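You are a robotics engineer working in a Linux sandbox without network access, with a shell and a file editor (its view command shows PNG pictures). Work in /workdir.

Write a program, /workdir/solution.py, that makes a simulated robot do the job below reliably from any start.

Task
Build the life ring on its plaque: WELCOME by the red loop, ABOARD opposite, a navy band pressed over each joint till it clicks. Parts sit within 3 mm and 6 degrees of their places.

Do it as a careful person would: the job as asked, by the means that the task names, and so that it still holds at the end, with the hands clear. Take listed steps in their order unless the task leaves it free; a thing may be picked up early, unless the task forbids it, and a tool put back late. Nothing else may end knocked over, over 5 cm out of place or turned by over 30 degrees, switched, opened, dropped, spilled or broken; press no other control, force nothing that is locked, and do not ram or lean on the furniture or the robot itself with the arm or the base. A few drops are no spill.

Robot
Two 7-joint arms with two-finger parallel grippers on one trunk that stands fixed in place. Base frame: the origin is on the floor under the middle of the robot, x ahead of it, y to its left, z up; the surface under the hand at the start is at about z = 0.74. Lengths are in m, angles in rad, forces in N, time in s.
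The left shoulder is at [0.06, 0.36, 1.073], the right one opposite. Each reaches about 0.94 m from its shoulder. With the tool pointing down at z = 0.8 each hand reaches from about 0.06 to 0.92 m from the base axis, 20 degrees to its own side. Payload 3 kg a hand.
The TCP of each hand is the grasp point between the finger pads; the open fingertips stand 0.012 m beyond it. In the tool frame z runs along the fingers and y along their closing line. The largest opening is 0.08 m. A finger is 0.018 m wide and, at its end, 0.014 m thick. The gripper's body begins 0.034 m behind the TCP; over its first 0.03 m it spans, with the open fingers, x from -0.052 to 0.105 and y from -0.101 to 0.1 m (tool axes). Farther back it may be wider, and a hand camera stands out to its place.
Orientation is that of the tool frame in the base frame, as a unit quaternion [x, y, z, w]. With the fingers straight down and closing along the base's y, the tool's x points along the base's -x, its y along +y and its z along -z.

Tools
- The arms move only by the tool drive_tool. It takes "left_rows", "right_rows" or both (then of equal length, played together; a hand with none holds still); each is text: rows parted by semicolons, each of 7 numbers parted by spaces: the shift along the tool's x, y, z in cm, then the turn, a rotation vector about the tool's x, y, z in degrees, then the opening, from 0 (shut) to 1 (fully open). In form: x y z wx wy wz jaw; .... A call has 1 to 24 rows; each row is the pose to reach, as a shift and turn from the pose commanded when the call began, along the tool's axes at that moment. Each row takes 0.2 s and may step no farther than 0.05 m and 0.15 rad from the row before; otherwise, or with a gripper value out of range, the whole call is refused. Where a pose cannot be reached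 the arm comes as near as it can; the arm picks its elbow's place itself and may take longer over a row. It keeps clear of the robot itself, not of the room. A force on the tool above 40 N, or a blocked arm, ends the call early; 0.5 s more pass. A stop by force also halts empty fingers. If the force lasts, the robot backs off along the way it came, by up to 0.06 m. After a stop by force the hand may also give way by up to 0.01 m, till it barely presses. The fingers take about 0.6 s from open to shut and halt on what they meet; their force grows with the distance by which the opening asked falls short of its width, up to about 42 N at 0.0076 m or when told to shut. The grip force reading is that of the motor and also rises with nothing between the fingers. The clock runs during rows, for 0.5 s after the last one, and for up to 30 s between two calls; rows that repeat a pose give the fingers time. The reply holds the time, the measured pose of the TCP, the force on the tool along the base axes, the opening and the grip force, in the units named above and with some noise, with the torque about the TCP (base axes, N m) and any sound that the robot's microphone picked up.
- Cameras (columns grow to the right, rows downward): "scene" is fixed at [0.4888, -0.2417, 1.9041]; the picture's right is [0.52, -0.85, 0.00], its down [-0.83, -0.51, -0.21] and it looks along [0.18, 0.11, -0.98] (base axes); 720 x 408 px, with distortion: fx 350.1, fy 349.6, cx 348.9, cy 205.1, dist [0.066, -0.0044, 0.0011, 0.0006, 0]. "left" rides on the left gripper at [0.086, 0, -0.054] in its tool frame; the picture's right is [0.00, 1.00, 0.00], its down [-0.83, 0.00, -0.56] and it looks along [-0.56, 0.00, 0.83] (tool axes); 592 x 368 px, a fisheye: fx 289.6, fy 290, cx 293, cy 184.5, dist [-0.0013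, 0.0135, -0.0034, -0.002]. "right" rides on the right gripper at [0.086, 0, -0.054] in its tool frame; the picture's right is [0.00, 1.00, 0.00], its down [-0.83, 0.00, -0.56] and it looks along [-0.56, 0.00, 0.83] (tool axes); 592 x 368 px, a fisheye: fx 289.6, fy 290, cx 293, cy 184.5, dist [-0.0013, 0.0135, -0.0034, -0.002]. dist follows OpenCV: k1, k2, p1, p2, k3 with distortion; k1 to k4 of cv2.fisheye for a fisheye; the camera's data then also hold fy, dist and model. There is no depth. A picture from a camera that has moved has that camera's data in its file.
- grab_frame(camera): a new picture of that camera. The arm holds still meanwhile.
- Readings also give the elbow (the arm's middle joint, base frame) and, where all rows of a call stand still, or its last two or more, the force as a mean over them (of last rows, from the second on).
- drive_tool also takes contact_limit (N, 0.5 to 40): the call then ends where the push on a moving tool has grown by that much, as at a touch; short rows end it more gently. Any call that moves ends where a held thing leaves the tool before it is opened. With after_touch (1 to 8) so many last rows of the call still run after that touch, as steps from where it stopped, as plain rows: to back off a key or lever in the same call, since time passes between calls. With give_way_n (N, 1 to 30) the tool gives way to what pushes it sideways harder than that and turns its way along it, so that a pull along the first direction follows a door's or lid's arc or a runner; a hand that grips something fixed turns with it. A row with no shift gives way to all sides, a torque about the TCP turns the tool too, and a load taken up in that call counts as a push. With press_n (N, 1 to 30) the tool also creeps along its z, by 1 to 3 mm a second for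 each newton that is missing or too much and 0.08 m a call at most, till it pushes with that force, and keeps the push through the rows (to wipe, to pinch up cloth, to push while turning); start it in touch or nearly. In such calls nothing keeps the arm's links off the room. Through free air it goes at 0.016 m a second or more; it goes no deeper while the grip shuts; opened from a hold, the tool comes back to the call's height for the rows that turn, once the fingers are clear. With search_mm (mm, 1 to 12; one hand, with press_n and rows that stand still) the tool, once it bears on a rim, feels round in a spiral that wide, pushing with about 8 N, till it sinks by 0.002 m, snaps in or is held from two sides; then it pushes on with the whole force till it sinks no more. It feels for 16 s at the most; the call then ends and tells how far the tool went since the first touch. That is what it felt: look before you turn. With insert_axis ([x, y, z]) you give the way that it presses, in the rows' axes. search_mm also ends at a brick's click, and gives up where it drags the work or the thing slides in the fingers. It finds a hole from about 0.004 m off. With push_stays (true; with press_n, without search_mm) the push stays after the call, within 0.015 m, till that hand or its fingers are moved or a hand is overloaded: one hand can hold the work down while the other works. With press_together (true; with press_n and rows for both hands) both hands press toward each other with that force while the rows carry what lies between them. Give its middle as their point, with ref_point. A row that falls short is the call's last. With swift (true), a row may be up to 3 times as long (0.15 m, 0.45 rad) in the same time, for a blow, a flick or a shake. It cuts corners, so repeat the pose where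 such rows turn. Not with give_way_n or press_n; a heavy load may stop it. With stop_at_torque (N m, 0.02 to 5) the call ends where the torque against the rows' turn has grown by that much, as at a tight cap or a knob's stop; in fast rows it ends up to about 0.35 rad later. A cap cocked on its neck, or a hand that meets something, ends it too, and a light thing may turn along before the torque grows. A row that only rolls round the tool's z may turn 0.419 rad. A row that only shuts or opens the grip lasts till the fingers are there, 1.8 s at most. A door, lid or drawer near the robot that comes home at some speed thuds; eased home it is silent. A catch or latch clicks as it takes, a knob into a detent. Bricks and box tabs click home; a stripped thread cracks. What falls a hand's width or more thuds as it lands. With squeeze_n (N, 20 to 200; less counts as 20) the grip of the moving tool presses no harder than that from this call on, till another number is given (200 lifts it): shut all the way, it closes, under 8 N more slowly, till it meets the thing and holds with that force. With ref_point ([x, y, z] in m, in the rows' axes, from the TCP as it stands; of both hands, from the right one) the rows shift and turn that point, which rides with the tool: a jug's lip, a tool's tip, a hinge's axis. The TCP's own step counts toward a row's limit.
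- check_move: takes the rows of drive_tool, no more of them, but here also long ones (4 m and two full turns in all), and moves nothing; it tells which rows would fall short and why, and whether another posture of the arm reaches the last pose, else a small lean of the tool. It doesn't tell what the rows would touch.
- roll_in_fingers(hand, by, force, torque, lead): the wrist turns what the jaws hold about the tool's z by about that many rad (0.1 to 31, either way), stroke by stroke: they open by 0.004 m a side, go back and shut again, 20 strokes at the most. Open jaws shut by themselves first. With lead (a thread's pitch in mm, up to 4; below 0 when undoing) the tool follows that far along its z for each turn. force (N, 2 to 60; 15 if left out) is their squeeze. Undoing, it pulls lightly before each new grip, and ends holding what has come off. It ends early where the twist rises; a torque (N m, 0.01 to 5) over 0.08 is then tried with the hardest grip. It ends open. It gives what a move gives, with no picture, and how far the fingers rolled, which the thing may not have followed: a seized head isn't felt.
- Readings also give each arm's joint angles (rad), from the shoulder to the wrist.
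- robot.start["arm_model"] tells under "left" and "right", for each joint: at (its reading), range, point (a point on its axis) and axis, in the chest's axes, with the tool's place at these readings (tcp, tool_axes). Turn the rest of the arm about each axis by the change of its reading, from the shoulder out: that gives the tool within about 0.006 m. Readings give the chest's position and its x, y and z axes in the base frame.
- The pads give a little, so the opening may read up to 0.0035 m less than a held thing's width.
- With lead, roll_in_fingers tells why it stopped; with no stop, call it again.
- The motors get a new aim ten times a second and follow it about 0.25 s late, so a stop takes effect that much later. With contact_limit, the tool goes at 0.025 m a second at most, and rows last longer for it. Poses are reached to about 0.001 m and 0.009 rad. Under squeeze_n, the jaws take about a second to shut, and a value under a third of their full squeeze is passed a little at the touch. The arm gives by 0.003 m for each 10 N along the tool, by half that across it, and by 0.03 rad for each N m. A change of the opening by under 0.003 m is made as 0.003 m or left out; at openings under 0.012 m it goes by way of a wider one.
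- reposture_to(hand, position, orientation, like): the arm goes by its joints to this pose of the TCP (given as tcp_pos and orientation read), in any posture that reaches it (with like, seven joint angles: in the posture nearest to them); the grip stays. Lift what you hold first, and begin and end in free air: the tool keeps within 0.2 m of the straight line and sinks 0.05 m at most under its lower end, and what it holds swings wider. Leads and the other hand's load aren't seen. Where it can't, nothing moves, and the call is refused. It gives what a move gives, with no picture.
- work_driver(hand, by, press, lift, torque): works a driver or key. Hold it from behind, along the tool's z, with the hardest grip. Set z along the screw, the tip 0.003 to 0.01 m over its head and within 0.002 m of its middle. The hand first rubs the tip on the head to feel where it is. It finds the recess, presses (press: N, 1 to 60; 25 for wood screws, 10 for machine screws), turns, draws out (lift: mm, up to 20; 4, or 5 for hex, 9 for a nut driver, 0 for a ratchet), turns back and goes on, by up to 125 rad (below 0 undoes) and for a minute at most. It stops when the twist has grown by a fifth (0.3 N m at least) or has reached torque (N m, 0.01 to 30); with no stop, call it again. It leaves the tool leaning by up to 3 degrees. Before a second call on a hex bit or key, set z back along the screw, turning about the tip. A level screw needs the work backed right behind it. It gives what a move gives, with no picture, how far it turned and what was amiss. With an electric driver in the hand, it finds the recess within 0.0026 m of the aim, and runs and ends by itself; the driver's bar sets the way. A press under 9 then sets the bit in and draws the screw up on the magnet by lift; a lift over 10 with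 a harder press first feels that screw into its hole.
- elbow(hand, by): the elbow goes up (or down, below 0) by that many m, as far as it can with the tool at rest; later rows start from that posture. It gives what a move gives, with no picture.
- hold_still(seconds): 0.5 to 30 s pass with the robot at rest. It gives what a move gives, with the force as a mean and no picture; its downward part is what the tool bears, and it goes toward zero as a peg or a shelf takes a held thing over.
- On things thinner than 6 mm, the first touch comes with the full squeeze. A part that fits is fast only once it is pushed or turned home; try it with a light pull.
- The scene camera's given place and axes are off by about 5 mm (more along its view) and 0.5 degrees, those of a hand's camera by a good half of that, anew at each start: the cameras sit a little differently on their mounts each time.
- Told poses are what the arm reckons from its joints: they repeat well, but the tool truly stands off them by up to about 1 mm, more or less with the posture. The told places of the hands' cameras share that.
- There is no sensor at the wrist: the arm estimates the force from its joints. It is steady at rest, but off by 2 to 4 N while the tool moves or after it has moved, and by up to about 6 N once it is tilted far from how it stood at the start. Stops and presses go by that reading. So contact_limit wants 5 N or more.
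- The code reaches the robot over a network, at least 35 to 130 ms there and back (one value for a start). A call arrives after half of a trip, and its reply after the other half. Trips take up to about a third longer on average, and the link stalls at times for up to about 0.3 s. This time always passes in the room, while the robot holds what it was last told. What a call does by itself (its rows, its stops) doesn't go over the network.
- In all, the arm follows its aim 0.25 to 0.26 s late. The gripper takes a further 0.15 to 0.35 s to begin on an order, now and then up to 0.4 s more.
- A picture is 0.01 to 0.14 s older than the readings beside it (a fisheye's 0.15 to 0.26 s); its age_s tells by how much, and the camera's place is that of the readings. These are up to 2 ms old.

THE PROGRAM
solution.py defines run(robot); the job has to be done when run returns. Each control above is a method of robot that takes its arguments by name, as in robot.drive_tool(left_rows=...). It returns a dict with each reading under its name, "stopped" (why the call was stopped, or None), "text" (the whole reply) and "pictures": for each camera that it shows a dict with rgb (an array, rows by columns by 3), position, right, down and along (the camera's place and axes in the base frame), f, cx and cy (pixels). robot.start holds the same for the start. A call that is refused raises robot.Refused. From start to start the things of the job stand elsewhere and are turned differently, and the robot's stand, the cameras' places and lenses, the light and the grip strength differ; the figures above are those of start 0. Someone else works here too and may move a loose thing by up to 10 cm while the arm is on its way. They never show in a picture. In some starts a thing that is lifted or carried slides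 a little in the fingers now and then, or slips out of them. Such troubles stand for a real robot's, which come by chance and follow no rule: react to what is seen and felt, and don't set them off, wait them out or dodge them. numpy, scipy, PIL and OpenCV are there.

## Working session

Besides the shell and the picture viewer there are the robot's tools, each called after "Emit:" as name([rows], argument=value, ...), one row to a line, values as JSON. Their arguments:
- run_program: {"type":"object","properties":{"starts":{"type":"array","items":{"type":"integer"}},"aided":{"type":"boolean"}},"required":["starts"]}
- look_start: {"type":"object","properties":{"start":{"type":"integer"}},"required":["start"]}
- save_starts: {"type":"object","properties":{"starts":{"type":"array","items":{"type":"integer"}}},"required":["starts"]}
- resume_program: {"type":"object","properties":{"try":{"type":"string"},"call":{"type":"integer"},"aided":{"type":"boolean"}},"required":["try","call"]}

Start 0 reads:
clock: 0.0
left_tcp_pos: [0.567, 0.1472, 1.0667]
left_orientation: [0.0, 1.0, 0.0, 0.0]
left_contact_force: [0.0, 0.0, 0.0]
left_torque: [0.0, 0.0, 0.0]
left_width: 0.08
left_grasp_force: 0.1
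left_joint angles: [0.318, 0.01, 0.08, 2.066, -0.002, 1.063, 0.398]
left_elbow: [0.1391, 0.3272, 1.3879]
right_tcp_pos: [0.5881, -0.2425, 0.9815]
right_orientation: [0.0, 1.0, 0.0, 0.0]
right_contact_force: [0.0, 0.0, 0.0]
right_torque: [0.0, 0.0, 0.0]
right_width: 0.08
right_grasp_force: 0.0
right_joint angles: [0.126, 0.089, 0.096, 2.204, -0.012, 0.848, 0.229]
right_elbow: [0.168, -0.3391, 1.3801]
chest position: [0.0002, 0.0, 1.0731]
chest axes: [[1.0, -0.0002, 0.0], [0.0002, 1.0, 0.0], [0.0, 0.0, 1.0]]
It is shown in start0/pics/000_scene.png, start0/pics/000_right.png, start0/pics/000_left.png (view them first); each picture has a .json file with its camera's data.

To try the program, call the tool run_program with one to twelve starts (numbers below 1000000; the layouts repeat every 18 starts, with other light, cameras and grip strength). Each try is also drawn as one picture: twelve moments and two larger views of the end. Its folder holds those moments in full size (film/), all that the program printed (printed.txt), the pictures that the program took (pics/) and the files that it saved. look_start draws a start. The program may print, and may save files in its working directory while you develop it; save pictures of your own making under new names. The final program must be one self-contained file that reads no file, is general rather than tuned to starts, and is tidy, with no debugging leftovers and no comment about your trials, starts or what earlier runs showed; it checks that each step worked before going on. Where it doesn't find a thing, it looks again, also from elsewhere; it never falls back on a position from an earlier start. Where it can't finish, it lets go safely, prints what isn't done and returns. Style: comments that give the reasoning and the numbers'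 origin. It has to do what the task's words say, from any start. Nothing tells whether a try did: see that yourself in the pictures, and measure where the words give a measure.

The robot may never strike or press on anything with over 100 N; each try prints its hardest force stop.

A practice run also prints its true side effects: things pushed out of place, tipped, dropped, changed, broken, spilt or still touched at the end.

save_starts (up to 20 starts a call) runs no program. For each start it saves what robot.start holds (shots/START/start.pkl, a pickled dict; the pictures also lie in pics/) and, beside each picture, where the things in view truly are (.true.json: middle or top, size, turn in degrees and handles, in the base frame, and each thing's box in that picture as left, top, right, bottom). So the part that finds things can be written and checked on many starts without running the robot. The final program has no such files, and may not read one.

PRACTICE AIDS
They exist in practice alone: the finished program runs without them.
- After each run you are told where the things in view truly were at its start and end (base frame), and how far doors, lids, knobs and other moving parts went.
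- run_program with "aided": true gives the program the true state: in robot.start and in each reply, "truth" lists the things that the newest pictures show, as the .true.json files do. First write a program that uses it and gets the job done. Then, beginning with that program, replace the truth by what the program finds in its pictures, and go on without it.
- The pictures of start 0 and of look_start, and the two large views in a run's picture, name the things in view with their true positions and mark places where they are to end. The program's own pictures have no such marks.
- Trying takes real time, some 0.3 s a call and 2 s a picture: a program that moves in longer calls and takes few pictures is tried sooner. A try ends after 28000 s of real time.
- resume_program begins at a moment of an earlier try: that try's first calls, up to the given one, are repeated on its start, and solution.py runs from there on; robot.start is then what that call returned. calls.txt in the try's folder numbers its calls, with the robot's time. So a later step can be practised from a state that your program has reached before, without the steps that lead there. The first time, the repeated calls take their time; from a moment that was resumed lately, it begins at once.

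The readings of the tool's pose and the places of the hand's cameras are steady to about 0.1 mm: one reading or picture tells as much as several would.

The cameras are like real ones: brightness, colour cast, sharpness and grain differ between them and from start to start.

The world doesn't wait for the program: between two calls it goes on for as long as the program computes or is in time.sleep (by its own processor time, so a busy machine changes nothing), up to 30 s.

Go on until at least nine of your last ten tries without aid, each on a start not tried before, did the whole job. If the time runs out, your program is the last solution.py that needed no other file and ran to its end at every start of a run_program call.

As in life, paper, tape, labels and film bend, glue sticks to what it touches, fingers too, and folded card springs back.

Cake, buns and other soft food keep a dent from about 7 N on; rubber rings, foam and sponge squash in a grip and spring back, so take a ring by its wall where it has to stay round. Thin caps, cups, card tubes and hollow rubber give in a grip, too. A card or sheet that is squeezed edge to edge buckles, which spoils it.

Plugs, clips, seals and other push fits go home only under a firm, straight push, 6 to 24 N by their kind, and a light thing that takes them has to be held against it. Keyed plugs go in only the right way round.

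```bash
cd /workdir; ls -laR . | head -50; cat start0/pics/*.json; nproc; free -g
```

```text
.:
total 16
drwxr-xr-x  4 agent agent 4096 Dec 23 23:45 .
drwxr-xr-x 22 root  root  4096 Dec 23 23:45 ..
drwxr-xr-x  2 agent agent 4096 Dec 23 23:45 pics
drwxr-xr-x  3 agent agent 4096 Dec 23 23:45 start0

./pics:
total 8
drwxr-xr-x 2 agent agent 4096 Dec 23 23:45 .
drwxr-xr-x 4 agent agent 4096 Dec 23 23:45 ..

./start0:
total 12
drwxr-xr-x 3 agent agent 4096 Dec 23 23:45 .
drwxr-xr-x 4 agent agent 4096 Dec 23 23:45 ..
drwxr-xr-x 2 agent agent 4096 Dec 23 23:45 pics

./start0/pics:
total 1044
drwxr-xr-x 2 agent agent   4096 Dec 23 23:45 .
drwxr-xr-x 3 agent agent   4096 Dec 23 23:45 ..
-rw-r--r-- 1 agent agent    272 Jan  1  1970 000_left.json
-rw-r--r-- 1 agent agent 276170 Jan  1  1970 000_left.png
-rw-r--r-- 1 agent agent    272 Jan  1  1970 000_right.json
-rw-r--r-- 1 agent agent 320861 Jan  1  1970 000_right.png
-rw-r--r-- 1 agent agent    276 Jan  1  1970 000_scene.json
-rw-r--r-- 1 agent agent 444129 Jan  1  1970 000_scene.png
{"position": [0.4814, 0.1467, 1.1219], "right": [-0.0004, 1.0, 0.0001], "down": [0.8273, 0.0002, 0.5618], "along": [0.5618, 0.0003, -0.8273], "f": 289.6, "cx": 293.0, "cy": 184.5, "fy": 290.0, "dist": [-0.0013, 0.0135, -0.0034, -0.002], "model": "fisheye", "age_s": 0.219}{"position": [0.5024, -0.2423, 1.0352], "right": [-0.0003, 1.0, -0.0003], "down": [0.8272, 0.0005, 0.5619], "along": [0.5619, -0.0, -0.8272], "f": 289.6, "cx": 293.0, "cy": 184.5, "fy": 290.0, "dist": [-0.0013, 0.0135, -0.0034, -0.002], "model": "fisheye", "age_s": 0.158}{"position": [0.4888, -0.2417, 1.9041], "right": [0.5209, -0.8536, 0.0], "down": [-0.8345, -0.5092, -0.2106], "along": [0.1798, 0.1097, -0.9776], "f": 350.1, "cx": 348.9, "cy": 205.1, "fy": 349.6, "dist": [0.066,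 -0.0044, 0.0011, 0.0006, 0], "model": "radial", "age_s": 0.062}2
               total        used        free      shared  buff/cache   available
Mem:               3           0           3           0           0           3
Swap:              0           0           0
```

View /workdir/start0/pics/000_scene.png

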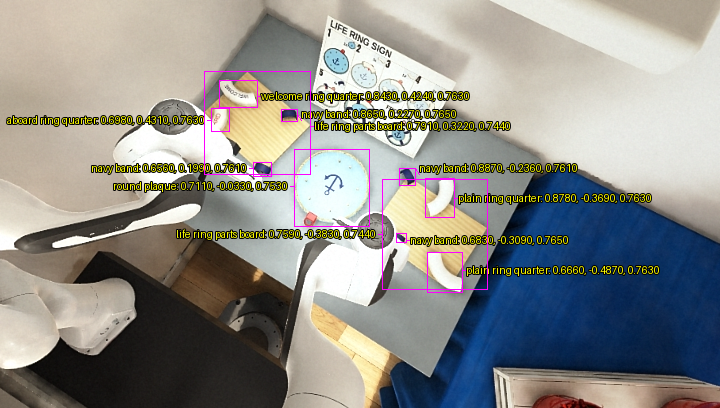

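View /workdir/start0/pics/000_right.png

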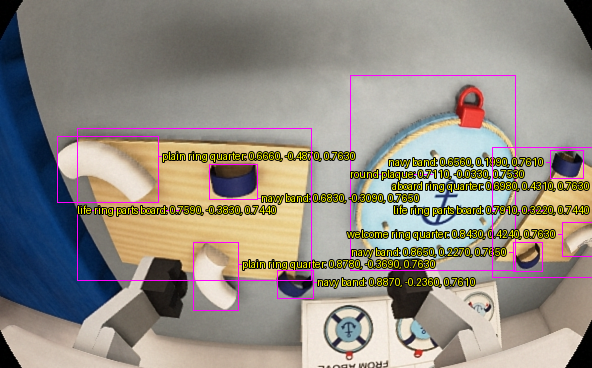

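View /workdir/start0/pics/000_left.png

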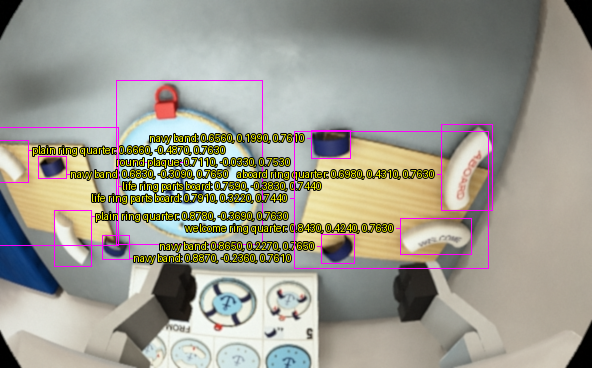

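Emit:
save_starts(starts=[0,1,2,3,4,5,6,7,8,9,10,11,12,13,14,15,16,17])

```text
shots/0: start.pkl, pics/000_scene.true.json, pics/000_right.true.json, pics/000_left.true.json
shots/1: start.pkl, pics/000_scene.true.json, pics/000_right.true.json, pics/000_left.true.json
shots/2: start.pkl, pics/000_scene.true.json, pics/000_right.true.json, pics/000_left.true.json
shots/3: start.pkl, pics/000_scene.true.json, pics/000_right.true.json, pics/000_left.true.json
shots/4: start.pkl, pics/000_scene.true.json, pics/000_right.true.json, pics/000_left.true.json
shots/5: start.pkl, pics/000_scene.true.json, pics/000_right.true.json, pics/000_left.true.json
shots/6: start.pkl, pics/000_scene.true.json, pics/000_right.true.json, pics/000_left.true.json
shots/7: start.pkl, pics/000_scene.true.json, pics/000_right.true.json, pics/000_left.true.json
shots/8: start.pkl, pics/000_scene.true.json, pics/000_right.true.json, pics/000_left.true.json
shots/9: start.pkl, pics/000_scene.true.json, pics/000_right.true.json, pics/000_left.true.json
shots/10: start.pkl, pics/000_scene.true.json, pics/000_right.true.json, pics/000_left.true.json
shots/11: start.pkl, pics/000_scene.true.json, pics/000_right.true.json, pics/000_left.true.json
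shots/12: start.pkl, pics/000_scene.true.json, pics/000_right.true.json, pics/000_left.true.json
shots/13: start.pkl, pics/000_scene.true.json, pics/000_right.true.json, pics/000_left.true.json
shots/14: start.pkl, pics/000_scene.true.json, pics/000_right.true.json, pics/000_left.true.json
shots/15: start.pkl, pics/000_scene.true.json, pics/000_right.true.json, pics/000_left.true.json
shots/16: start.pkl, pics/000_scene.true.json, pics/000_right.true.json, pics/000_left.true.json
shots/17: start.pkl, pics/000_scene.true.json, pics/000_right.true.json, pics/000_left.true.json
```

```bash
cd /workdir; ls shots/0 shots/0/pics; cat shots/0/pics/000_scene.true.json; echo; python3 -c "
import pickle,sys,numpy,scipy,cv2
print(sys.version,numpy.__version__,scipy.__version__,cv2.__version__)
d=pickle.load(open('shots/0/start.pkl','rb'))
for k,v in d.items():
    if k=='pictures':
        for c,p in v.items(): print(c,{a:(b if a!='rgb' else b.shape) for a,b in p.items()})
    else: print(k,repr(v))
"; pip list 2>/dev/null
```

```text
shots/0:
pics
start.pkl

shots/0/pics:
000_left.json
000_left.png
000_left.true.json
000_right.json
000_right.png
000_right.true.json
000_scene.json
000_scene.png
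000_scene.true.json
{"time_s": 0.0, "things": [{"name": "round plaque", "centre": [0.711, -0.033, 0.753], "size": [0.256, 0.293, 0.027], "yaw": 90.0, "tilt": 0, "foot_top_z": [0.74, 0.767], "box": [294, 149, 369, 226]}, {"name": "welcome ring quarter", "centre": [0.843, 0.424, 0.763], "size": [0.154, 0.063, 0.028], "yaw": 93.0, "tilt": 0, "foot_top_z": [0.749, 0.777], "box": [219, 80, 257, 107]}, {"name": "aboard ring quarter", "centre": [0.698, 0.431, 0.763], "size": [0.154, 0.062, 0.028], "yaw": 174.0, "tilt": 0, "foot_top_z": [0.749, 0.777], "box": [211, 108, 229, 131]}, {"name": "plain ring quarter", "centre": [0.878, -0.369, 0.763], "size": [0.154, 0.063, 0.028], "yaw": 179.0, "tilt": 0, "foot_top_z": [0.749, 0.777], "box": [425, 178, 454, 217]}, {"name": "plain ring quarter", "centre": [0.666, -0.487, 0.763], "size": [0.154, 0.063, 0.028], "yaw": 68.0, "tilt": 0, "foot_top_z": [0.749, 0.777], "box": [427, 252, 462, 292]}, {"name": "navy band", "centre": [0.865, 0.227, 0.765], "size": [0.056, 0.056, 0.032], "yaw": 83.0, "tilt": 0, "foot_top_z": [0.749, 0.781], "box": [281, 109, 297, 121]}, {"name": "navy band", "centre": [0.656, 0.199, 0.761], "size": [0.056, 0.056, 0.032], "yaw": -126.0, "tilt": 10, "foot_top_z": [0.738, 0.783], "box": [253, 162, 271, 176]}, {"name": "navy band", "centre": [0.887, -0.236, 0.761], "size": [0.056, 0.056, 0.032], "yaw": -168.0, "tilt": 10, "foot_top_z": [0.738, 0.783], "box": [399, 168, 415, 185]}, {"name": "navy band", "centre": [0.683, -0.309, 0.765], "size": [0.056, 0.056, 0.032], "yaw": 46.0, "tilt": 0, "foot_top_z": [0.749, 0.781], "box": [396, 233, 406, 242]}, {"name": "life ring parts board", "centre": [0.759, -0.383, 0.744], "size": [0.31, 0.24, 0.009], "yaw": -94.0, "tilt": 0, "foot_top_z": [0.74, 0.749], "box": [382, 179, 487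, 289]}, {"name": "life ring parts board", "centre": [0.791, 0.322, 0.744], "size": [0.31, 0.24, 0.009], "yaw": -101.0, "tilt": 0, "foot_top_z": [0.74, 0.749], "box": [204, 71, 310, 174]}]}
3.13.15 (main, Aug  5 2026, 12:25:43) [GCC 15.3.0] 2.3.5 1.16.1 4.12.0
stopped None
text 'clock: 0.0\nleft_tcp_pos: [0.567, 0.1472, 1.0667]\nleft_orientation: [0.0, 1.0, 0.0, 0.0]\nleft_contact_force: [0.0, 0.0, 0.0]\nleft_torque: [0.0, 0.0, 0.0]\nleft_width: 0.08\nleft_grasp_force: 0.1\nleft_joint angles: [0.318, 0.01, 0.08, 2.066, -0.002, 1.063, 0.398]\nleft_elbow: [0.1391, 0.3272, 1.3879]\nright_tcp_pos: [0.5881, -0.2425, 0.9815]\nright_orientation: [0.0, 1.0, 0.0, 0.0]\nright_contact_force: [0.0, 0.0, 0.0]\nright_torque: [0.0, 0.0, 0.0]\nright_width: 0.08\nright_grasp_force: 0.0\nright_joint angles: [0.126, 0.089, 0.096, 2.204, -0.012, 0.848, 0.229]\nright_elbow: [0.168, -0.3391, 1.3801]\nchest position: [0.0002, 0.0, 1.0731]\nchest axes: [[1.0, -0.0002, 0.0], [0.0002, 1.0, 0.0], [0.0, 0.0, 1.0]]'
clock 0.0
left_tcp_pos [0.567, 0.1472, 1.0667]
left_orientation [0.0, 1.0, 0.0, 0.0]
left_contact_force [0.0, 0.0, 0.0]
left_torque [0.0, 0.0, 0.0]
left_width 0.08
left_grasp_force 0.1
left_joint angles [0.318, 0.01, 0.08, 2.066, -0.002, 1.063, 0.398]
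left_elbow [0.1391, 0.3272, 1.3879]
right_tcp_pos [0.5881, -0.2425, 0.9815]
right_orientation [0.0, 1.0, 0.0, 0.0]
right_contact_force [0.0, 0.0, 0.0]
right_torque [0.0, 0.0, 0.0]
right_width 0.08
right_grasp_force 0.0
right_joint angles [0.126, 0.089, 0.096, 2.204, -0.012, 0.848, 0.229]
right_elbow [0.168, -0.3391, 1.3801]
chest position [0.0002, 0.0, 1.0731]
chest axes [[1.0, -0.0002, 0.0], [0.0002, 1.0, 0.0], [0.0, 0.0, 1.0]]
scene {'position': array([ 0.4888, -0.2417,  1.9041]), 'right': array([ 0.5209, -0.8536,  0.    ]), 'down': array([-0.8345, -0.5092, -0.2106]), 'along': array([ 0.1798,  0.1097, -0.9776]), 'f': 350.1, 'cx': 348.9, 'cy': 205.1, 'fy': 349.6, 'dist': array([ 0.066 , -0.0044,  0.0011,  0.0006,  0.    ]), 'model': 'radial', 'age_s': 0.062, 'rgb': (408, 720, 3)}
right {'position': array([ 0.5024, -0.2423,  1.0352]), 'right': array([-3.e-04,  1.e+00, -3.e-04]), 'down': array([8.272e-01, 5.000e-04, 5.619e-01]), 'along': array([ 0.5619, -0.    , -0.8272]), 'f': 289.6, 'cx': 293.0, 'cy': 184.5, 'fy': 290.0, 'dist': array([-0.0013,  0.0135, -0.0034, -0.002 ]), 'model': 'fisheye', 'age_s': 0.158, 'rgb': (368, 592, 3)}
left {'position': array([0.4814, 0.1467, 1.1219]), 'right': array([-4.e-04,  1.e+00,  1.e-04]), 'down': array([8.273e-01, 2.000e-04, 5.618e-01]), 'along': array([ 5.618e-01,  3.000e-04, -8.273e-01]), 'f': 289.6, 'cx': 293.0, 'cy': 184.5, 'fy': 290.0, 'dist': array([-0.0013,  0.0135, -0.0034, -0.002 ]), 'model': 'fisheye', 'age_s': 0.219, 'rgb': (368, 592, 3)}
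arm_model {'left': {'at': [0.31817, 0.01117, 0.07941, 2.06664, -0.00087, 1.0636, 0.39776], 'range': [[-2.86234, 2.86234], [-1.72788, 1.72788], [-2.86234, 2.86234], [0.10472, 3.03687], [-2.86234, 2.86234], [-0.57596, 3.12414], [-3.64774, 2.07694]], 'point': [[0.06, 0.36, 0.0], [0.06, 0.36, 0.0], [0.0633, 0.3589, 0.316], [0.1394, 0.327, 0.3151], [0.4858, 0.1814, 0.2007], [0.4858, 0.1814, 0.2007], [0.5669, 0.1472, 0.0937]], 'axis': [[0.0, 0.0, -1.0], [0.3128, 0.9498, 0.0], [-0.0106, 0.0035, -0.9999], [0.3872, 0.922, -0.0009], [-0.8059, 0.3389, 0.4855], [0.3876, 0.9218, -0.0001], [-0.0001, 0.0001, 1.0]], 'slides': [False, False, False, False, False, False, False], 'tcp': [0.5669, 0.1472, -0.0063], 'tool_axes': [[-1.0, 0.0002, -0.0001], [0.0002, 1.0, -0.0001], [0.0001, -0.0001, -1.0]]}, 'right': {'at': [0.12531, 0.08971, 0.09512, 2.20365, -0.01152, 0.8484, 0.22811], 'range': [[-2.86234, 2.86234], [-1.72788, 1.72788], [-2.86234, 2.86234], [0.10472, 3.03687], [-2.86234, 2.86234], [-0.57596, 3.12414], [-3.64774, 2.07694]], 'point': [[0.06, -0.36, 0.0], [0.06, -0.36, 0.0], [0.0881, -0.3565, 0.3147], [0.1683, -0.3385, 0.3074], [0.5023, -0.2621, 0.1154], [0.5023, -0.2621, 0.1154], [0.5881, -0.2422, 0.0085]], 'axis': [[0.0, 0.0, 1.0], [-0.1249, 0.9922, 0.0], [0.0889, 0.0112, 0.996], [-0.2182, 0.9759, 0.0085], [0.731, 0.1693, -0.661], [-0.2256, 0.9742, -0.0001], [0.0002, -0.0001, -1.0]], 'slides': [False, False, False, False, False, False, False], 'tcp': [0.5881, -0.2422, -0.0915], 'tool_axes': [[-1.0, 0.0005, -0.0002], [0.0005, 1.0, -0.0001], [0.0002, -0.0001, -1.0]]}}
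```

```bash
cd /workdir; mkdir -p tmp; cat > tmp/mont.py <<'E'
import cv2,numpy as np,pickle,json
for g in range(3):
    ims=[]
    for s in range(g*6,g*6+6):
        d=pickle.load(open(f'shots/{s}/start.pkl','rb'))
        im=d['pictures']['scene']['rgb'][:,:,::-1].copy()
        print(s,im.shape,d['pictures']['scene']['position'],d['pictures']['scene']['f'],d['pictures']['left']['rgb'].shape,d['pictures']['left']['f'],d['pictures']['left'].get('model'),d['left_tcp_pos'],d['right_tcp_pos'],d['chest position'])
        im=cv2.resize(im,(720,408))
        cv2.putText(im,str(s),(10,30),0,1,(0,0,255),2)
        ims.append(im)
    cv2.imwrite(f'tmp/m{g}.png',np.vstack([np.hstack(ims[i:i+2]) for i in (0,2,4)]))
for s in range(18):
    print('--',s)
    for t in json.load(open(f'shots/{s}/pics/000_scene.true.json'))['things']:
        print('  ',t['name'],t['centre'],t['size'],t['yaw'],t['tilt'],t['foot_top_z'])
E
python3 tmp/mont.py
```

```text
0 (408, 720, 3) [ 0.4888 -0.2417  1.9041] 350.1 (368, 592, 3) 289.6 fisheye [0.567, 0.1472, 1.0667] [0.5881, -0.2425, 0.9815] [0.0002, 0.0, 1.0731]
1 (408, 720, 3) [ 0.4535 -0.0757  1.9738] 541.6 (368, 592, 3) 289.6 fisheye [0.5286, 0.1589, 1.0287] [0.6282, -0.2473, 1.0584] [-0.0001, 0.0, 1.0729]
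2 (408, 720, 3) [ 0.0065 -0.6889  1.3357] 549.7 (368, 592, 3) 289.6 fisheye [0.575, 0.3581, 1.0558] [0.5491, -0.1929, 1.0651] [0.0002, 0.0, 1.0729]
3 (408, 720, 3) [ 0.4056 -0.2859  1.9044] 427.2 (368, 592, 3) 289.6 fisheye [0.5883, 0.1919, 1.0516] [0.5604, -0.2249, 1.0267] [0.0001, 0.0, 1.073]
4 (408, 720, 3) [ 0.3161 -0.2247  2.2397] 549.7 (368, 592, 3) 289.6 fisheye [0.6301, 0.2311, 0.993] [0.5612, -0.2226, 1.0386] [0.0002, -0.0001, 1.073]
5 (408, 720, 3) [ 0.0656 -0.8089  1.1346] 549.7 (368, 592, 3) 289.6 fisheye [0.6306, 0.2891, 0.9971] [0.506, -0.193, 1.0463] [-0.0001, 0.0001, 1.073]
6 (408, 720, 3) [ 0.0489 -0.7967  1.1535] 549.7 (368, 592, 3) 289.6 fisheye [0.584, 0.2788, 1.0425] [0.5422, -0.2157, 1.0264] [0.0001, 0.0002, 1.0729]
7 (408, 720, 3) [ 0.3836 -0.3217  1.8869] 407.4 (368, 592, 3) 289.6 fisheye [0.4807, 0.2402, 1.0439] [0.4925, -0.1766, 1.0353] [0.0, 0.0001, 1.0731]
8 (408, 720, 3) [0.1805 0.0595 2.2694] 549.7 (368, 592, 3) 289.6 fisheye [0.564, 0.3421, 1.0011] [0.5349, -0.1622, 1.0283] [0.0001, 0.0, 1.0731]
9 (408, 720, 3) [ 0.0036 -0.7044  1.2116] 546.4 (368, 592, 3) 289.6 fisheye [0.639, 0.232, 1.0709] [0.5872, -0.2157, 1.0774] [0.0001, -0.0, 1.073]
10 (408, 720, 3) [0.3428 0.2643 1.8538] 389.8 (368, 592, 3) 289.6 fisheye [0.5475, 0.2447, 0.9973] [0.6104, -0.3329, 1.0136] [-0.0001, 0.0001, 1.0728]
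11 (408, 720, 3) [ 0.1092 -0.7559  1.1331] 549.7 (368, 592, 3) 289.6 fisheye [0.5829, 0.2193, 1.0027] [0.5891, -0.2698, 1.0278] [0.0001, 0.0001, 1.073]
12 (408, 720, 3) [0.433  0.3273 1.8803] 423.1 (368, 592, 3) 289.6 fisheye [0.5612, 0.2443, 1.0055] [0.5917, -0.1417, 1.0693] [-0.0, -0.0001, 1.0729]
13 (408, 720, 3) [0.4656 0.2294 1.9469] 461.2 (368, 592, 3) 289.6 fisheye [0.5607, 0.3528, 0.9866] [0.6134, -0.2502, 1.0453] [-0.0, 0.0002, 1.073]
14 (408, 720, 3) [0.3119 0.1126 1.9284] 525.7 (368, 592, 3) 289.6 fisheye [0.5904, 0.2312, 1.0856] [0.5719, -0.322, 1.0158] [0.0002, -0.0, 1.0731]
15 (408, 720, 3) [0.4426 0.2545 1.8901] 390.5 (368, 592, 3) 289.6 fisheye [0.5606, 0.3459, 1.0822] [0.6225, -0.2424, 1.0285] [-0.0002, -0.0, 1.073]
16 (408, 720, 3) [0.4343 0.2949 1.8202] 353.8 (368, 592, 3) 289.6 fisheye [0.4904, 0.1873, 1.0896] [0.6053, -0.2606, 1.0804] [-0.0, -0.0, 1.073]
17 (408, 720, 3) [ 0.356  -0.2807  1.8907] 409.8 (368, 592, 3) 289.6 fisheye [0.6359, 0.2761, 0.9819] [0.4898, -0.2699, 1.0012] [0.0002, -0.0001, 1.0731]
-- 0
   round plaque [0.711, -0.033, 0.753] [0.256, 0.293, 0.027] 90.0 0 [0.74, 0.767]
   welcome ring quarter [0.843, 0.424, 0.763] [0.154, 0.063, 0.028] 93.0 0 [0.749, 0.777]
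   aboard ring quarter [0.698, 0.431, 0.763] [0.154, 0.062, 0.028] 174.0 0 [0.749, 0.777]
   plain ring quarter [0.878, -0.369, 0.763] [0.154, 0.063, 0.028] 179.0 0 [0.749, 0.777]
   plain ring quarter [0.666, -0.487, 0.763] [0.154, 0.063, 0.028] 68.0 0 [0.749, 0.777]
   navy band [0.865, 0.227, 0.765] [0.056, 0.056, 0.032] 83.0 0 [0.749, 0.781]
   navy band [0.656, 0.199, 0.761] [0.056, 0.056, 0.032] -126.0 10 [0.738, 0.783]
   navy band [0.887, -0.236, 0.761] [0.056, 0.056, 0.032] -168.0 10 [0.738, 0.783]
   navy band [0.683, -0.309, 0.765] [0.056, 0.056, 0.032] 46.0 0 [0.749, 0.781]
   life ring parts board [0.759, -0.383, 0.744] [0.31, 0.24, 0.009] -94.0 0 [0.74, 0.749]
   life ring parts board [0.791, 0.322, 0.744] [0.31, 0.24, 0.009] -101.0 0 [0.74, 0.749]
-- 1
   round plaque [0.783, -0.029, 0.753] [0.256, 0.293, 0.027] -94.0 0 [0.74, 0.767]
   welcome ring quarter [0.855, 0.364, 0.761] [0.154, 0.063, 0.028] 77.0 10 [0.738, 0.785]
   aboard ring quarter [0.676, 0.446, 0.763] [0.154, 0.062, 0.028] -28.0 0 [0.749, 0.777]
   plain ring quarter [0.883, -0.502, 0.763] [0.154, 0.063, 0.028] -128.0 0 [0.749, 0.777]
   plain ring quarter [0.724, -0.46, 0.763] [0.154, 0.063, 0.028] -84.0 0 [0.749, 0.777]
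   navy band [0.827, 0.158, 0.761] [0.056, 0.056, 0.032] 12.0 10 [0.738, 0.783]
   navy band [0.664, 0.166, 0.765] [0.056, 0.056, 0.032] 108.0 0 [0.749, 0.781]
   navy band [0.795, -0.203, 0.753] [0.056, 0.056, 0.032] 14.0 90 [0.714, 0.792]
   navy band [0.708, -0.25, 0.765] [0.056, 0.056, 0.032] -101.0 0 [0.749, 0.781]
   life ring parts board [0.78, -0.38, 0.744] [0.31, 0.24, 0.009] -90.0 0 [0.74, 0.749]
   life ring parts board [0.732, 0.298, 0.744] [0.31, 0.24, 0.009] -83.0 0 [0.74, 0.749]
-- 2
   round plaque [0.617, 0.066, 0.753] [0.256, 0.293, 0.027] -87.0 0 [0.74, 0.767]
   welcome ring quarter [0.662, 0.473, 0.763] [0.154, 0.063, 0.028] -118.0 0 [0.749, 0.777]
   aboard ring quarter [0.51, 0.479, 0.761] [0.154, 0.062, 0.028] -120.0 9 [0.738, 0.784]
   plain ring quarter [0.692, -0.347, 0.763] [0.154, 0.063, 0.028] -57.0 0 [0.749, 0.777]
   plain ring quarter [0.562, -0.349, 0.763] [0.154, 0.063, 0.028] 89.0 0 [0.749, 0.777]
   navy band [0.755, 0.27, 0.761] [0.056, 0.056, 0.032] -26.0 10 [0.738, 0.783]
   navy band [0.609, 0.254, 0.761] [0.056, 0.056, 0.032] 61.0 10 [0.738, 0.783]
   navy band [0.74, -0.213, 0.765] [0.056, 0.056, 0.032] 179.0 0 [0.749, 0.781]
   navy band [0.598, -0.141, 0.761] [0.056, 0.056, 0.032] -84.0 10 [0.738, 0.783]
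   life ring parts board [0.639, 0.399, 0.744] [0.31, 0.24, 0.009] -93.0 0 [0.74, 0.749]
   life ring parts board [0.646, -0.303, 0.744] [0.31, 0.24, 0.009] -94.0 0 [0.74, 0.749]
-- 3
   round plaque [0.667, -0.03, 0.753] [0.256, 0.293, 0.027] 87.0 0 [0.74, 0.767]
   welcome ring quarter [0.867, 0.427, 0.763] [0.154, 0.063, 0.028] -104.0 0 [0.749, 0.777]
   aboard ring quarter [0.676, 0.384, 0.763] [0.154, 0.062, 0.028] -30.0 0 [0.749, 0.777]
   plain ring quarter [0.83, -0.505, 0.763] [0.154, 0.063, 0.028] -21.0 0 [0.749, 0.777]
   plain ring quarter [0.673, -0.502, 0.763] [0.154, 0.063, 0.028] 78.0 0 [0.749, 0.777]
   navy band [0.843, 0.164, 0.765] [0.056, 0.056, 0.032] -167.0 0 [0.749, 0.781]
   navy band [0.66, 0.194, 0.761] [0.056, 0.056, 0.032] -92.0 10 [0.738, 0.783]
   navy band [0.809, -0.363, 0.765] [0.056, 0.056, 0.032] 0.0 0 [0.749, 0.781]
   navy band [0.687, -0.246, 0.761] [0.056, 0.056, 0.032] -14.0 10 [0.738, 0.783]
   life ring parts board [0.777, 0.289, 0.744] [0.31, 0.24, 0.009] -90.0 0 [0.74, 0.749]
   life ring parts board [0.74, -0.408, 0.744] [0.31, 0.24, 0.009] -86.0 0 [0.74, 0.749]
-- 4
   round plaque [0.752, -0.043, 0.753] [0.256, 0.293, 0.027] -88.0 0 [0.74, 0.767]
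   welcome ring quarter [0.858, 0.324, 0.763] [0.154, 0.063, 0.028] -22.0 0 [0.749, 0.777]
   aboard ring quarter [0.667, 0.393, 0.763] [0.154, 0.062, 0.028] 77.0 0 [0.749, 0.777]
   plain ring quarter [0.858, -0.469, 0.763] [0.154, 0.063, 0.028] -99.0 0 [0.749, 0.777]
   plain ring quarter [0.693, -0.435, 0.763] [0.154, 0.063, 0.028] -2.0 0 [0.749, 0.777]
   navy band [0.835, 0.192, 0.761] [0.056, 0.056, 0.032] -83.0 10 [0.738, 0.783]
   navy band [0.677, 0.267, 0.765] [0.056, 0.056, 0.032] -100.0 0 [0.749, 0.781]
   navy band [0.849, -0.264, 0.765] [0.056, 0.056, 0.032] -44.0 0 [0.749, 0.781]
   navy band [0.723, -0.304, 0.765] [0.056, 0.056, 0.032] 169.0 0 [0.749, 0.781]
   life ring parts board [0.756, 0.35, 0.744] [0.31, 0.24, 0.009] -92.0 0 [0.74, 0.749]
   life ring parts board [0.803, -0.4, 0.744] [0.31, 0.24, 0.009] -99.0 0 [0.74, 0.749]
-- 5
   round plaque [0.647, 0.059, 0.753] [0.256, 0.293, 0.027] -88.0 0 [0.74, 0.767]
   welcome ring quarter [0.78, 0.457, 0.763] [0.154, 0.063, 0.028] 132.0 0 [0.749, 0.777]
   aboard ring quarter [0.599, 0.46, 0.763] [0.154, 0.062, 0.028] 143.0 0 [0.749, 0.777]
   plain ring quarter [0.785, -0.371, 0.763] [0.154, 0.063, 0.028] -125.0 0 [0.749, 0.777]
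   plain ring quarter [0.603, -0.417, 0.763] [0.154, 0.063, 0.028] -153.0 0 [0.749, 0.777]
   navy band [0.725, 0.326, 0.765] [0.056, 0.056, 0.032] -58.0 0 [0.749, 0.781]
   navy band [0.582, 0.274, 0.761] [0.056, 0.056, 0.032] 110.0 10 [0.738, 0.783]
   navy band [0.81, -0.187, 0.761] [0.056, 0.056, 0.032] 161.0 10 [0.738, 0.783]
   navy band [0.596, -0.129, 0.761] [0.056, 0.056, 0.032] -159.0 10 [0.738, 0.783]
   life ring parts board [0.703, 0.418, 0.744] [0.31, 0.24, 0.009] -93.0 0 [0.74, 0.749]
   life ring parts board [0.699, -0.274, 0.744] [0.31, 0.24, 0.009] -87.0 0 [0.74, 0.749]
   leaflet [0.96, 0.065, 0.873] [0.42, 0.193, 0.265] -90.0 0 [0.74, 1.005]
-- 6
   round plaque [0.718, 0.03, 0.753] [0.256, 0.293, 0.027] -77.0 0 [0.74, 0.767]
   welcome ring quarter [0.836, 0.519, 0.763] [0.154, 0.063, 0.028] 45.0 0 [0.749, 0.777]
   aboard ring quarter [0.655, 0.471, 0.763] [0.154, 0.062, 0.028] -49.0 0 [0.749, 0.777]
   plain ring quarter [0.839, -0.407, 0.761] [0.154, 0.063, 0.028] 129.0 9 [0.738, 0.785]
   plain ring quarter [0.629, -0.44, 0.763] [0.154, 0.063, 0.028] -94.0 0 [0.749, 0.777]
   navy band [0.749, 0.261, 0.765] [0.056, 0.056, 0.032] -161.0 0 [0.749, 0.781]
   navy band [0.629, 0.276, 0.761] [0.056, 0.056, 0.032] 146.0 10 [0.738, 0.783]
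   navy band [0.706, -0.177, 0.761] [0.056, 0.056, 0.032] -173.0 10 [0.738, 0.783]
   navy band [0.632, -0.183, 0.761] [0.056, 0.056, 0.032] -177.0 10 [0.738, 0.783]
   life ring parts board [0.697, -0.329, 0.744] [0.31, 0.24, 0.009] -83.0 0 [0.74, 0.749]
   life ring parts board [0.73, 0.369, 0.744] [0.31, 0.24, 0.009] -89.0 0 [0.74, 0.749]
-- 7
   round plaque [0.699, 0.006, 0.753] [0.256, 0.293, 0.027] -97.0 0 [0.74, 0.767]
   welcome ring quarter [0.792, 0.416, 0.763] [0.154, 0.063, 0.028] -87.0 0 [0.749, 0.777]
   aboard ring quarter [0.655, 0.456, 0.763] [0.154, 0.062, 0.028] 35.0 0 [0.749, 0.777]
   plain ring quarter [0.854, -0.447, 0.763] [0.154, 0.063, 0.028] 81.0 0 [0.749, 0.777]
   plain ring quarter [0.673, -0.406, 0.763] [0.154, 0.063, 0.028] 93.0 0 [0.749, 0.777]
   navy band [0.794, 0.261, 0.765] [0.056, 0.056, 0.032] -132.0 0 [0.749, 0.781]
   navy band [0.642, 0.247, 0.765] [0.056, 0.056, 0.032] -60.0 0 [0.749, 0.781]
   navy band [0.849, -0.304, 0.765] [0.056, 0.056, 0.032] 108.0 0 [0.749, 0.781]
   navy band [0.715, -0.232, 0.765] [0.056, 0.056, 0.032] -142.0 0 [0.749, 0.781]
   life ring parts board [0.729, 0.353, 0.744] [0.31, 0.24, 0.009] -87.0 0 [0.74, 0.749]
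   life ring parts board [0.754, -0.332, 0.744] [0.31, 0.24, 0.009] -97.0 0 [0.74, 0.749]
-- 8
   round plaque [0.598, 0.056, 0.753] [0.256, 0.293, 0.027] -88.0 0 [0.74, 0.767]
   welcome ring quarter [0.674, 0.53, 0.763] [0.154, 0.063, 0.028] 100.0 0 [0.749, 0.777]
   aboard ring quarter [0.528, 0.512, 0.763] [0.154, 0.062, 0.028] 94.0 0 [0.749, 0.777]
   plain ring quarter [0.655, -0.418, 0.763] [0.154, 0.063, 0.028] 96.0 0 [0.749, 0.777]
   plain ring quarter [0.535, -0.409, 0.763] [0.154, 0.063, 0.028] -69.0 0 [0.749, 0.777]
   navy band [0.7, 0.376, 0.765] [0.056, 0.056, 0.032] -62.0 0 [0.749, 0.781]
   navy band [0.543, 0.273, 0.765] [0.056, 0.056, 0.032] -47.0 0 [0.749, 0.781]
   navy band [0.737, -0.148, 0.761] [0.056, 0.056, 0.032] -48.0 10 [0.738, 0.783]
   navy band [0.517, -0.172, 0.765] [0.056, 0.056, 0.032] -138.0 0 [0.749, 0.781]
   life ring parts board [0.607, 0.421, 0.744] [0.31, 0.24, 0.009] -76.0 0 [0.74, 0.749]
   life ring parts board [0.613, -0.283, 0.744] [0.31, 0.24, 0.009] -88.0 0 [0.74, 0.749]
   leaflet [0.901, 0.127, 0.873] [0.42, 0.193, 0.265] -92.0 0 [0.74, 1.005]
-- 9
   round plaque [0.738, 0.007, 0.753] [0.256, 0.293, 0.027] 92.0 0 [0.74, 0.767]
   welcome ring quarter [0.844, 0.44, 0.763] [0.154, 0.063, 0.028] -69.0 0 [0.749, 0.777]
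   aboard ring quarter [0.68, 0.441, 0.763] [0.154, 0.062, 0.028] 68.0 0 [0.749, 0.777]
   plain ring quarter [0.81, -0.434, 0.763] [0.154, 0.063, 0.028] 140.0 0 [0.749, 0.777]
   plain ring quarter [0.68, -0.449, 0.763] [0.154, 0.063, 0.028] 92.0 0 [0.749, 0.777]
   navy band [0.895, 0.32, 0.765] [0.056, 0.056, 0.032] 99.0 0 [0.749, 0.781]
   navy band [0.762, 0.325, 0.765] [0.056, 0.056, 0.032] -137.0 0 [0.749, 0.781]
   navy band [0.847, -0.271, 0.761] [0.056, 0.056, 0.032] 142.0 10 [0.738, 0.783]
   navy band [0.662, -0.247, 0.765] [0.056, 0.056, 0.032] -124.0 0 [0.749, 0.781]
   life ring parts board [0.729, -0.315, 0.744] [0.31, 0.24, 0.009] -91.0 0 [0.74, 0.749]
   life ring parts board [0.769, 0.367, 0.744] [0.31, 0.24, 0.009] -68.0 0 [0.74, 0.749]
-- 10
   round plaque [0.668, -0.031, 0.753] [0.256, 0.293, 0.027] 94.0 0 [0.74, 0.767]
   welcome ring quarter [0.799, 0.359, 0.762] [0.154, 0.063, 0.028] 30.0 8 [0.738, 0.786]
   aboard ring quarter [0.557, 0.395, 0.763] [0.154, 0.062, 0.028] 3.0 0 [0.749, 0.777]
   plain ring quarter [0.775, -0.452, 0.763] [0.154, 0.063, 0.028] -151.0 0 [0.749, 0.777]
   plain ring quarter [0.596, -0.396, 0.763] [0.154, 0.063, 0.028] -155.0 0 [0.749, 0.777]
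   navy band [0.758, 0.168, 0.761] [0.056, 0.056, 0.032] -79.0 10 [0.738, 0.783]
   navy band [0.594, 0.296, 0.765] [0.056, 0.056, 0.032] 86.0 0 [0.749, 0.781]
   navy band [0.808, -0.315, 0.761] [0.056, 0.056, 0.032] -22.0 10 [0.738, 0.783]
   navy band [0.673, -0.236, 0.765] [0.056, 0.056, 0.032] 86.0 0 [0.749, 0.781]
   life ring parts board [0.691, -0.36, 0.744] [0.31, 0.24, 0.009] -93.0 0 [0.74, 0.749]
   life ring parts board [0.665, 0.326, 0.744] [0.31, 0.24, 0.009] -97.0 0 [0.74, 0.749]
-- 11
   round plaque [0.608, 0.043, 0.753] [0.256, 0.293, 0.027] 98.0 0 [0.74, 0.767]
   welcome ring quarter [0.826, 0.5, 0.762] [0.154, 0.063, 0.028] -161.0 7 [0.739, 0.786]
   aboard ring quarter [0.611, 0.339, 0.763] [0.154, 0.062, 0.028] -3.0 0 [0.749, 0.777]
   plain ring quarter [0.818, -0.339, 0.763] [0.154, 0.063, 0.028] -86.0 0 [0.749, 0.777]
   plain ring quarter [0.676, -0.35, 0.763] [0.154, 0.063, 0.028] 16.0 0 [0.749, 0.777]
   navy band [0.787, 0.332, 0.765] [0.056, 0.056, 0.032] -50.0 0 [0.749, 0.781]
   navy band [0.664, 0.25, 0.765] [0.056, 0.056, 0.032] 63.0 0 [0.749, 0.781]
   navy band [0.766, -0.187, 0.765] [0.056, 0.056, 0.032] -3.0 0 [0.749, 0.781]
   navy band [0.626, -0.218, 0.761] [0.056, 0.056, 0.032] 9.0 10 [0.738, 0.783]
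   life ring parts board [0.749, -0.283, 0.744] [0.31, 0.24, 0.009] -86.0 0 [0.74, 0.749]
   life ring parts board [0.696, 0.385, 0.744] [0.31, 0.24, 0.009] -91.0 0 [0.74, 0.749]
   leaflet [0.973, 0.141, 0.873] [0.42, 0.193, 0.265] -98.0 0 [0.74, 1.005]
-- 12
   round plaque [0.691, 0.043, 0.753] [0.256, 0.293, 0.027] -87.0 0 [0.74, 0.767]
   welcome ring quarter [0.826, 0.495, 0.763] [0.154, 0.063, 0.028] 173.0 0 [0.749, 0.777]
   aboard ring quarter [0.709, 0.428, 0.763] [0.154, 0.062, 0.028] 171.0 0 [0.749, 0.777]
   plain ring quarter [0.789, -0.405, 0.763] [0.154, 0.063, 0.028] 46.0 0 [0.749, 0.777]
   plain ring quarter [0.629, -0.332, 0.763] [0.154, 0.063, 0.028] 62.0 0 [0.749, 0.777]
   navy band [0.765, 0.251, 0.761] [0.056, 0.056, 0.032] 63.0 10 [0.738, 0.783]
   navy band [0.635, 0.325, 0.765] [0.056, 0.056, 0.032] 17.0 0 [0.749, 0.781]
   navy band [0.822, -0.147, 0.765] [0.056, 0.056, 0.032] -167.0 0 [0.749, 0.781]
   navy band [0.603, -0.162, 0.761] [0.056, 0.056, 0.032] -34.0 10 [0.738, 0.783]
   life ring parts board [0.7, 0.414, 0.744] [0.31, 0.24, 0.009] -104.0 0 [0.74, 0.749]
   life ring parts board [0.715, -0.275, 0.744] [0.31, 0.24, 0.009] -90.0 0 [0.74, 0.749]
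-- 13
   round plaque [0.743, 0.056, 0.753] [0.256, 0.293, 0.027] -95.0 0 [0.74, 0.767]
   welcome ring quarter [0.88, 0.55, 0.763] [0.154, 0.063, 0.028] -68.0 0 [0.749, 0.777]
   aboard ring quarter [0.715, 0.477, 0.763] [0.154, 0.062, 0.028] -32.0 0 [0.749, 0.777]
   plain ring quarter [0.881, -0.348, 0.763] [0.154, 0.063, 0.028] -124.0 0 [0.749, 0.777]
   plain ring quarter [0.686, -0.435, 0.763] [0.154, 0.063, 0.028] 72.0 0 [0.749, 0.777]
   navy band [0.818, 0.264, 0.765] [0.056, 0.056, 0.032] -22.0 0 [0.749, 0.781]
   navy band [0.653, 0.362, 0.761] [0.056, 0.056, 0.032] -28.0 10 [0.738, 0.783]
   navy band [0.805, -0.22, 0.765] [0.056, 0.056, 0.032] -12.0 0 [0.749, 0.781]
   navy band [0.692, -0.151, 0.765] [0.056, 0.056, 0.032] -1.0 0 [0.749, 0.781]
   life ring parts board [0.782, 0.413, 0.744] [0.31, 0.24, 0.009] -93.0 0 [0.74, 0.749]
   life ring parts board [0.784, -0.29, 0.744] [0.31, 0.24, 0.009] -91.0 0 [0.74, 0.749]
-- 14
   round plaque [0.666, -0.049, 0.753] [0.256, 0.293, 0.027] -90.0 0 [0.74, 0.767]
   welcome ring quarter [0.754, 0.441, 0.763] [0.154, 0.063, 0.028] 86.0 0 [0.749, 0.777]
   aboard ring quarter [0.61, 0.46, 0.763] [0.154, 0.062, 0.028] -15.0 0 [0.749, 0.777]
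   plain ring quarter [0.764, -0.463, 0.763] [0.154, 0.063, 0.028] -107.0 0 [0.749, 0.777]
   plain ring quarter [0.607, -0.401, 0.763] [0.154, 0.063, 0.028] -37.0 0 [0.749, 0.777]
   navy band [0.763, 0.24, 0.765] [0.056, 0.056, 0.032] -86.0 0 [0.749, 0.781]
   navy band [0.558, 0.156, 0.761] [0.056, 0.056, 0.032] 137.0 10 [0.738, 0.783]
   navy band [0.793, -0.308, 0.765] [0.056, 0.056, 0.032] 143.0 0 [0.749, 0.781]
   navy band [0.637, -0.232, 0.765] [0.056, 0.056, 0.032] 106.0 0 [0.749, 0.781]
   life ring parts board [0.682, -0.387, 0.744] [0.31, 0.24, 0.009] -98.0 0 [0.74, 0.749]
   life ring parts board [0.672, 0.31, 0.744] [0.31, 0.24, 0.009] -90.0 0 [0.74, 0.749]
-- 15
   round plaque [0.733, 0.052, 0.753] [0.256, 0.293, 0.027] -96.0 0 [0.74, 0.767]
   welcome ring quarter [0.822, 0.504, 0.763] [0.154, 0.063, 0.028] -1.0 7 [0.739, 0.787]
   aboard ring quarter [0.652, 0.5, 0.763] [0.154, 0.062, 0.028] 115.0 0 [0.749, 0.777]
   plain ring quarter [0.904, -0.327, 0.763] [0.154, 0.063, 0.028] -174.0 0 [0.749, 0.777]
   plain ring quarter [0.75, -0.325, 0.763] [0.154, 0.063, 0.028] -93.0 0 [0.749, 0.777]
   navy band [0.83, 0.305, 0.765] [0.056, 0.056, 0.032] -38.0 0 [0.749, 0.781]
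   navy band [0.695, 0.277, 0.765] [0.056, 0.056, 0.032] 99.0 0 [0.749, 0.781]
   navy band [0.841, -0.171, 0.765] [0.056, 0.056, 0.032] -114.0 0 [0.749, 0.781]
   navy band [0.711, -0.171, 0.765] [0.056, 0.056, 0.032] -55.0 0 [0.749, 0.781]
   life ring parts board [0.803, -0.268, 0.744] [0.31, 0.24, 0.009] -93.0 0 [0.74, 0.749]
   life ring parts board [0.726, 0.409, 0.744] [0.31, 0.24, 0.009] -70.0 0 [0.74, 0.749]
-- 16
   round plaque [0.663, -0.033, 0.753] [0.256, 0.293, 0.027] 85.0 0 [0.74, 0.767]
   welcome ring quarter [0.814, 0.41, 0.763] [0.154, 0.063, 0.028] -165.0 0 [0.749, 0.777]
   aboard ring quarter [0.634, 0.424, 0.763] [0.154, 0.062, 0.028] 177.0 0 [0.749, 0.777]
   plain ring quarter [0.674, -0.348, 0.763] [0.154, 0.063, 0.028] -179.0 0 [0.749, 0.777]
   plain ring quarter [0.604, -0.466, 0.763] [0.154, 0.063, 0.028] 3.0 7 [0.74, 0.786]
   navy band [0.833, 0.256, 0.765] [0.056, 0.056, 0.032] 97.0 0 [0.749, 0.781]
   navy band [0.695, 0.234, 0.765] [0.056, 0.056, 0.032] -48.0 0 [0.749, 0.781]
   navy band [0.841, -0.294, 0.765] [0.056, 0.056, 0.032] -99.0 0 [0.749, 0.781]
   navy band [0.62, -0.258, 0.765] [0.056, 0.056, 0.032] -155.0 0 [0.749, 0.781]
   life ring parts board [0.726, -0.361, 0.744] [0.31, 0.24, 0.009] -90.0 0 [0.74, 0.749]
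   life ring parts board [0.718, 0.336, 0.744] [0.31, 0.24, 0.009] -82.0 0 [0.74, 0.749]
-- 17
   round plaque [0.746, -0.06, 0.753] [0.256, 0.293, 0.027] -88.0 0 [0.74, 0.767]
   welcome ring quarter [0.865, 0.424, 0.762] [0.154, 0.063, 0.028] -136.0 7 [0.738, 0.787]
   aboard ring quarter [0.683, 0.393, 0.763] [0.154, 0.062, 0.028] 56.0 0 [0.749, 0.777]
   plain ring quarter [0.864, -0.494, 0.763] [0.154, 0.063, 0.028] -156.0 0 [0.749, 0.777]
   plain ring quarter [0.686, -0.503, 0.763] [0.154, 0.063, 0.028] -96.0 0 [0.749, 0.777]
   navy band [0.83, 0.178, 0.761] [0.056, 0.056, 0.032] -84.0 10 [0.738, 0.783]
   navy band [0.638, 0.184, 0.753] [0.056, 0.056, 0.032] -80.0 90 [0.714, 0.792]
   navy band [0.892, -0.267, 0.765] [0.056, 0.056, 0.032] -52.0 0 [0.749, 0.781]
   navy band [0.704, -0.268, 0.761] [0.056, 0.056, 0.032] -56.0 10 [0.738, 0.783]
   life ring parts board [0.752, 0.325, 0.744] [0.31, 0.24, 0.009] -80.0 0 [0.74, 0.749]
   life ring parts board [0.795, -0.375, 0.744] [0.31, 0.24, 0.009] -96.0 0 [0.74, 0.749]
```

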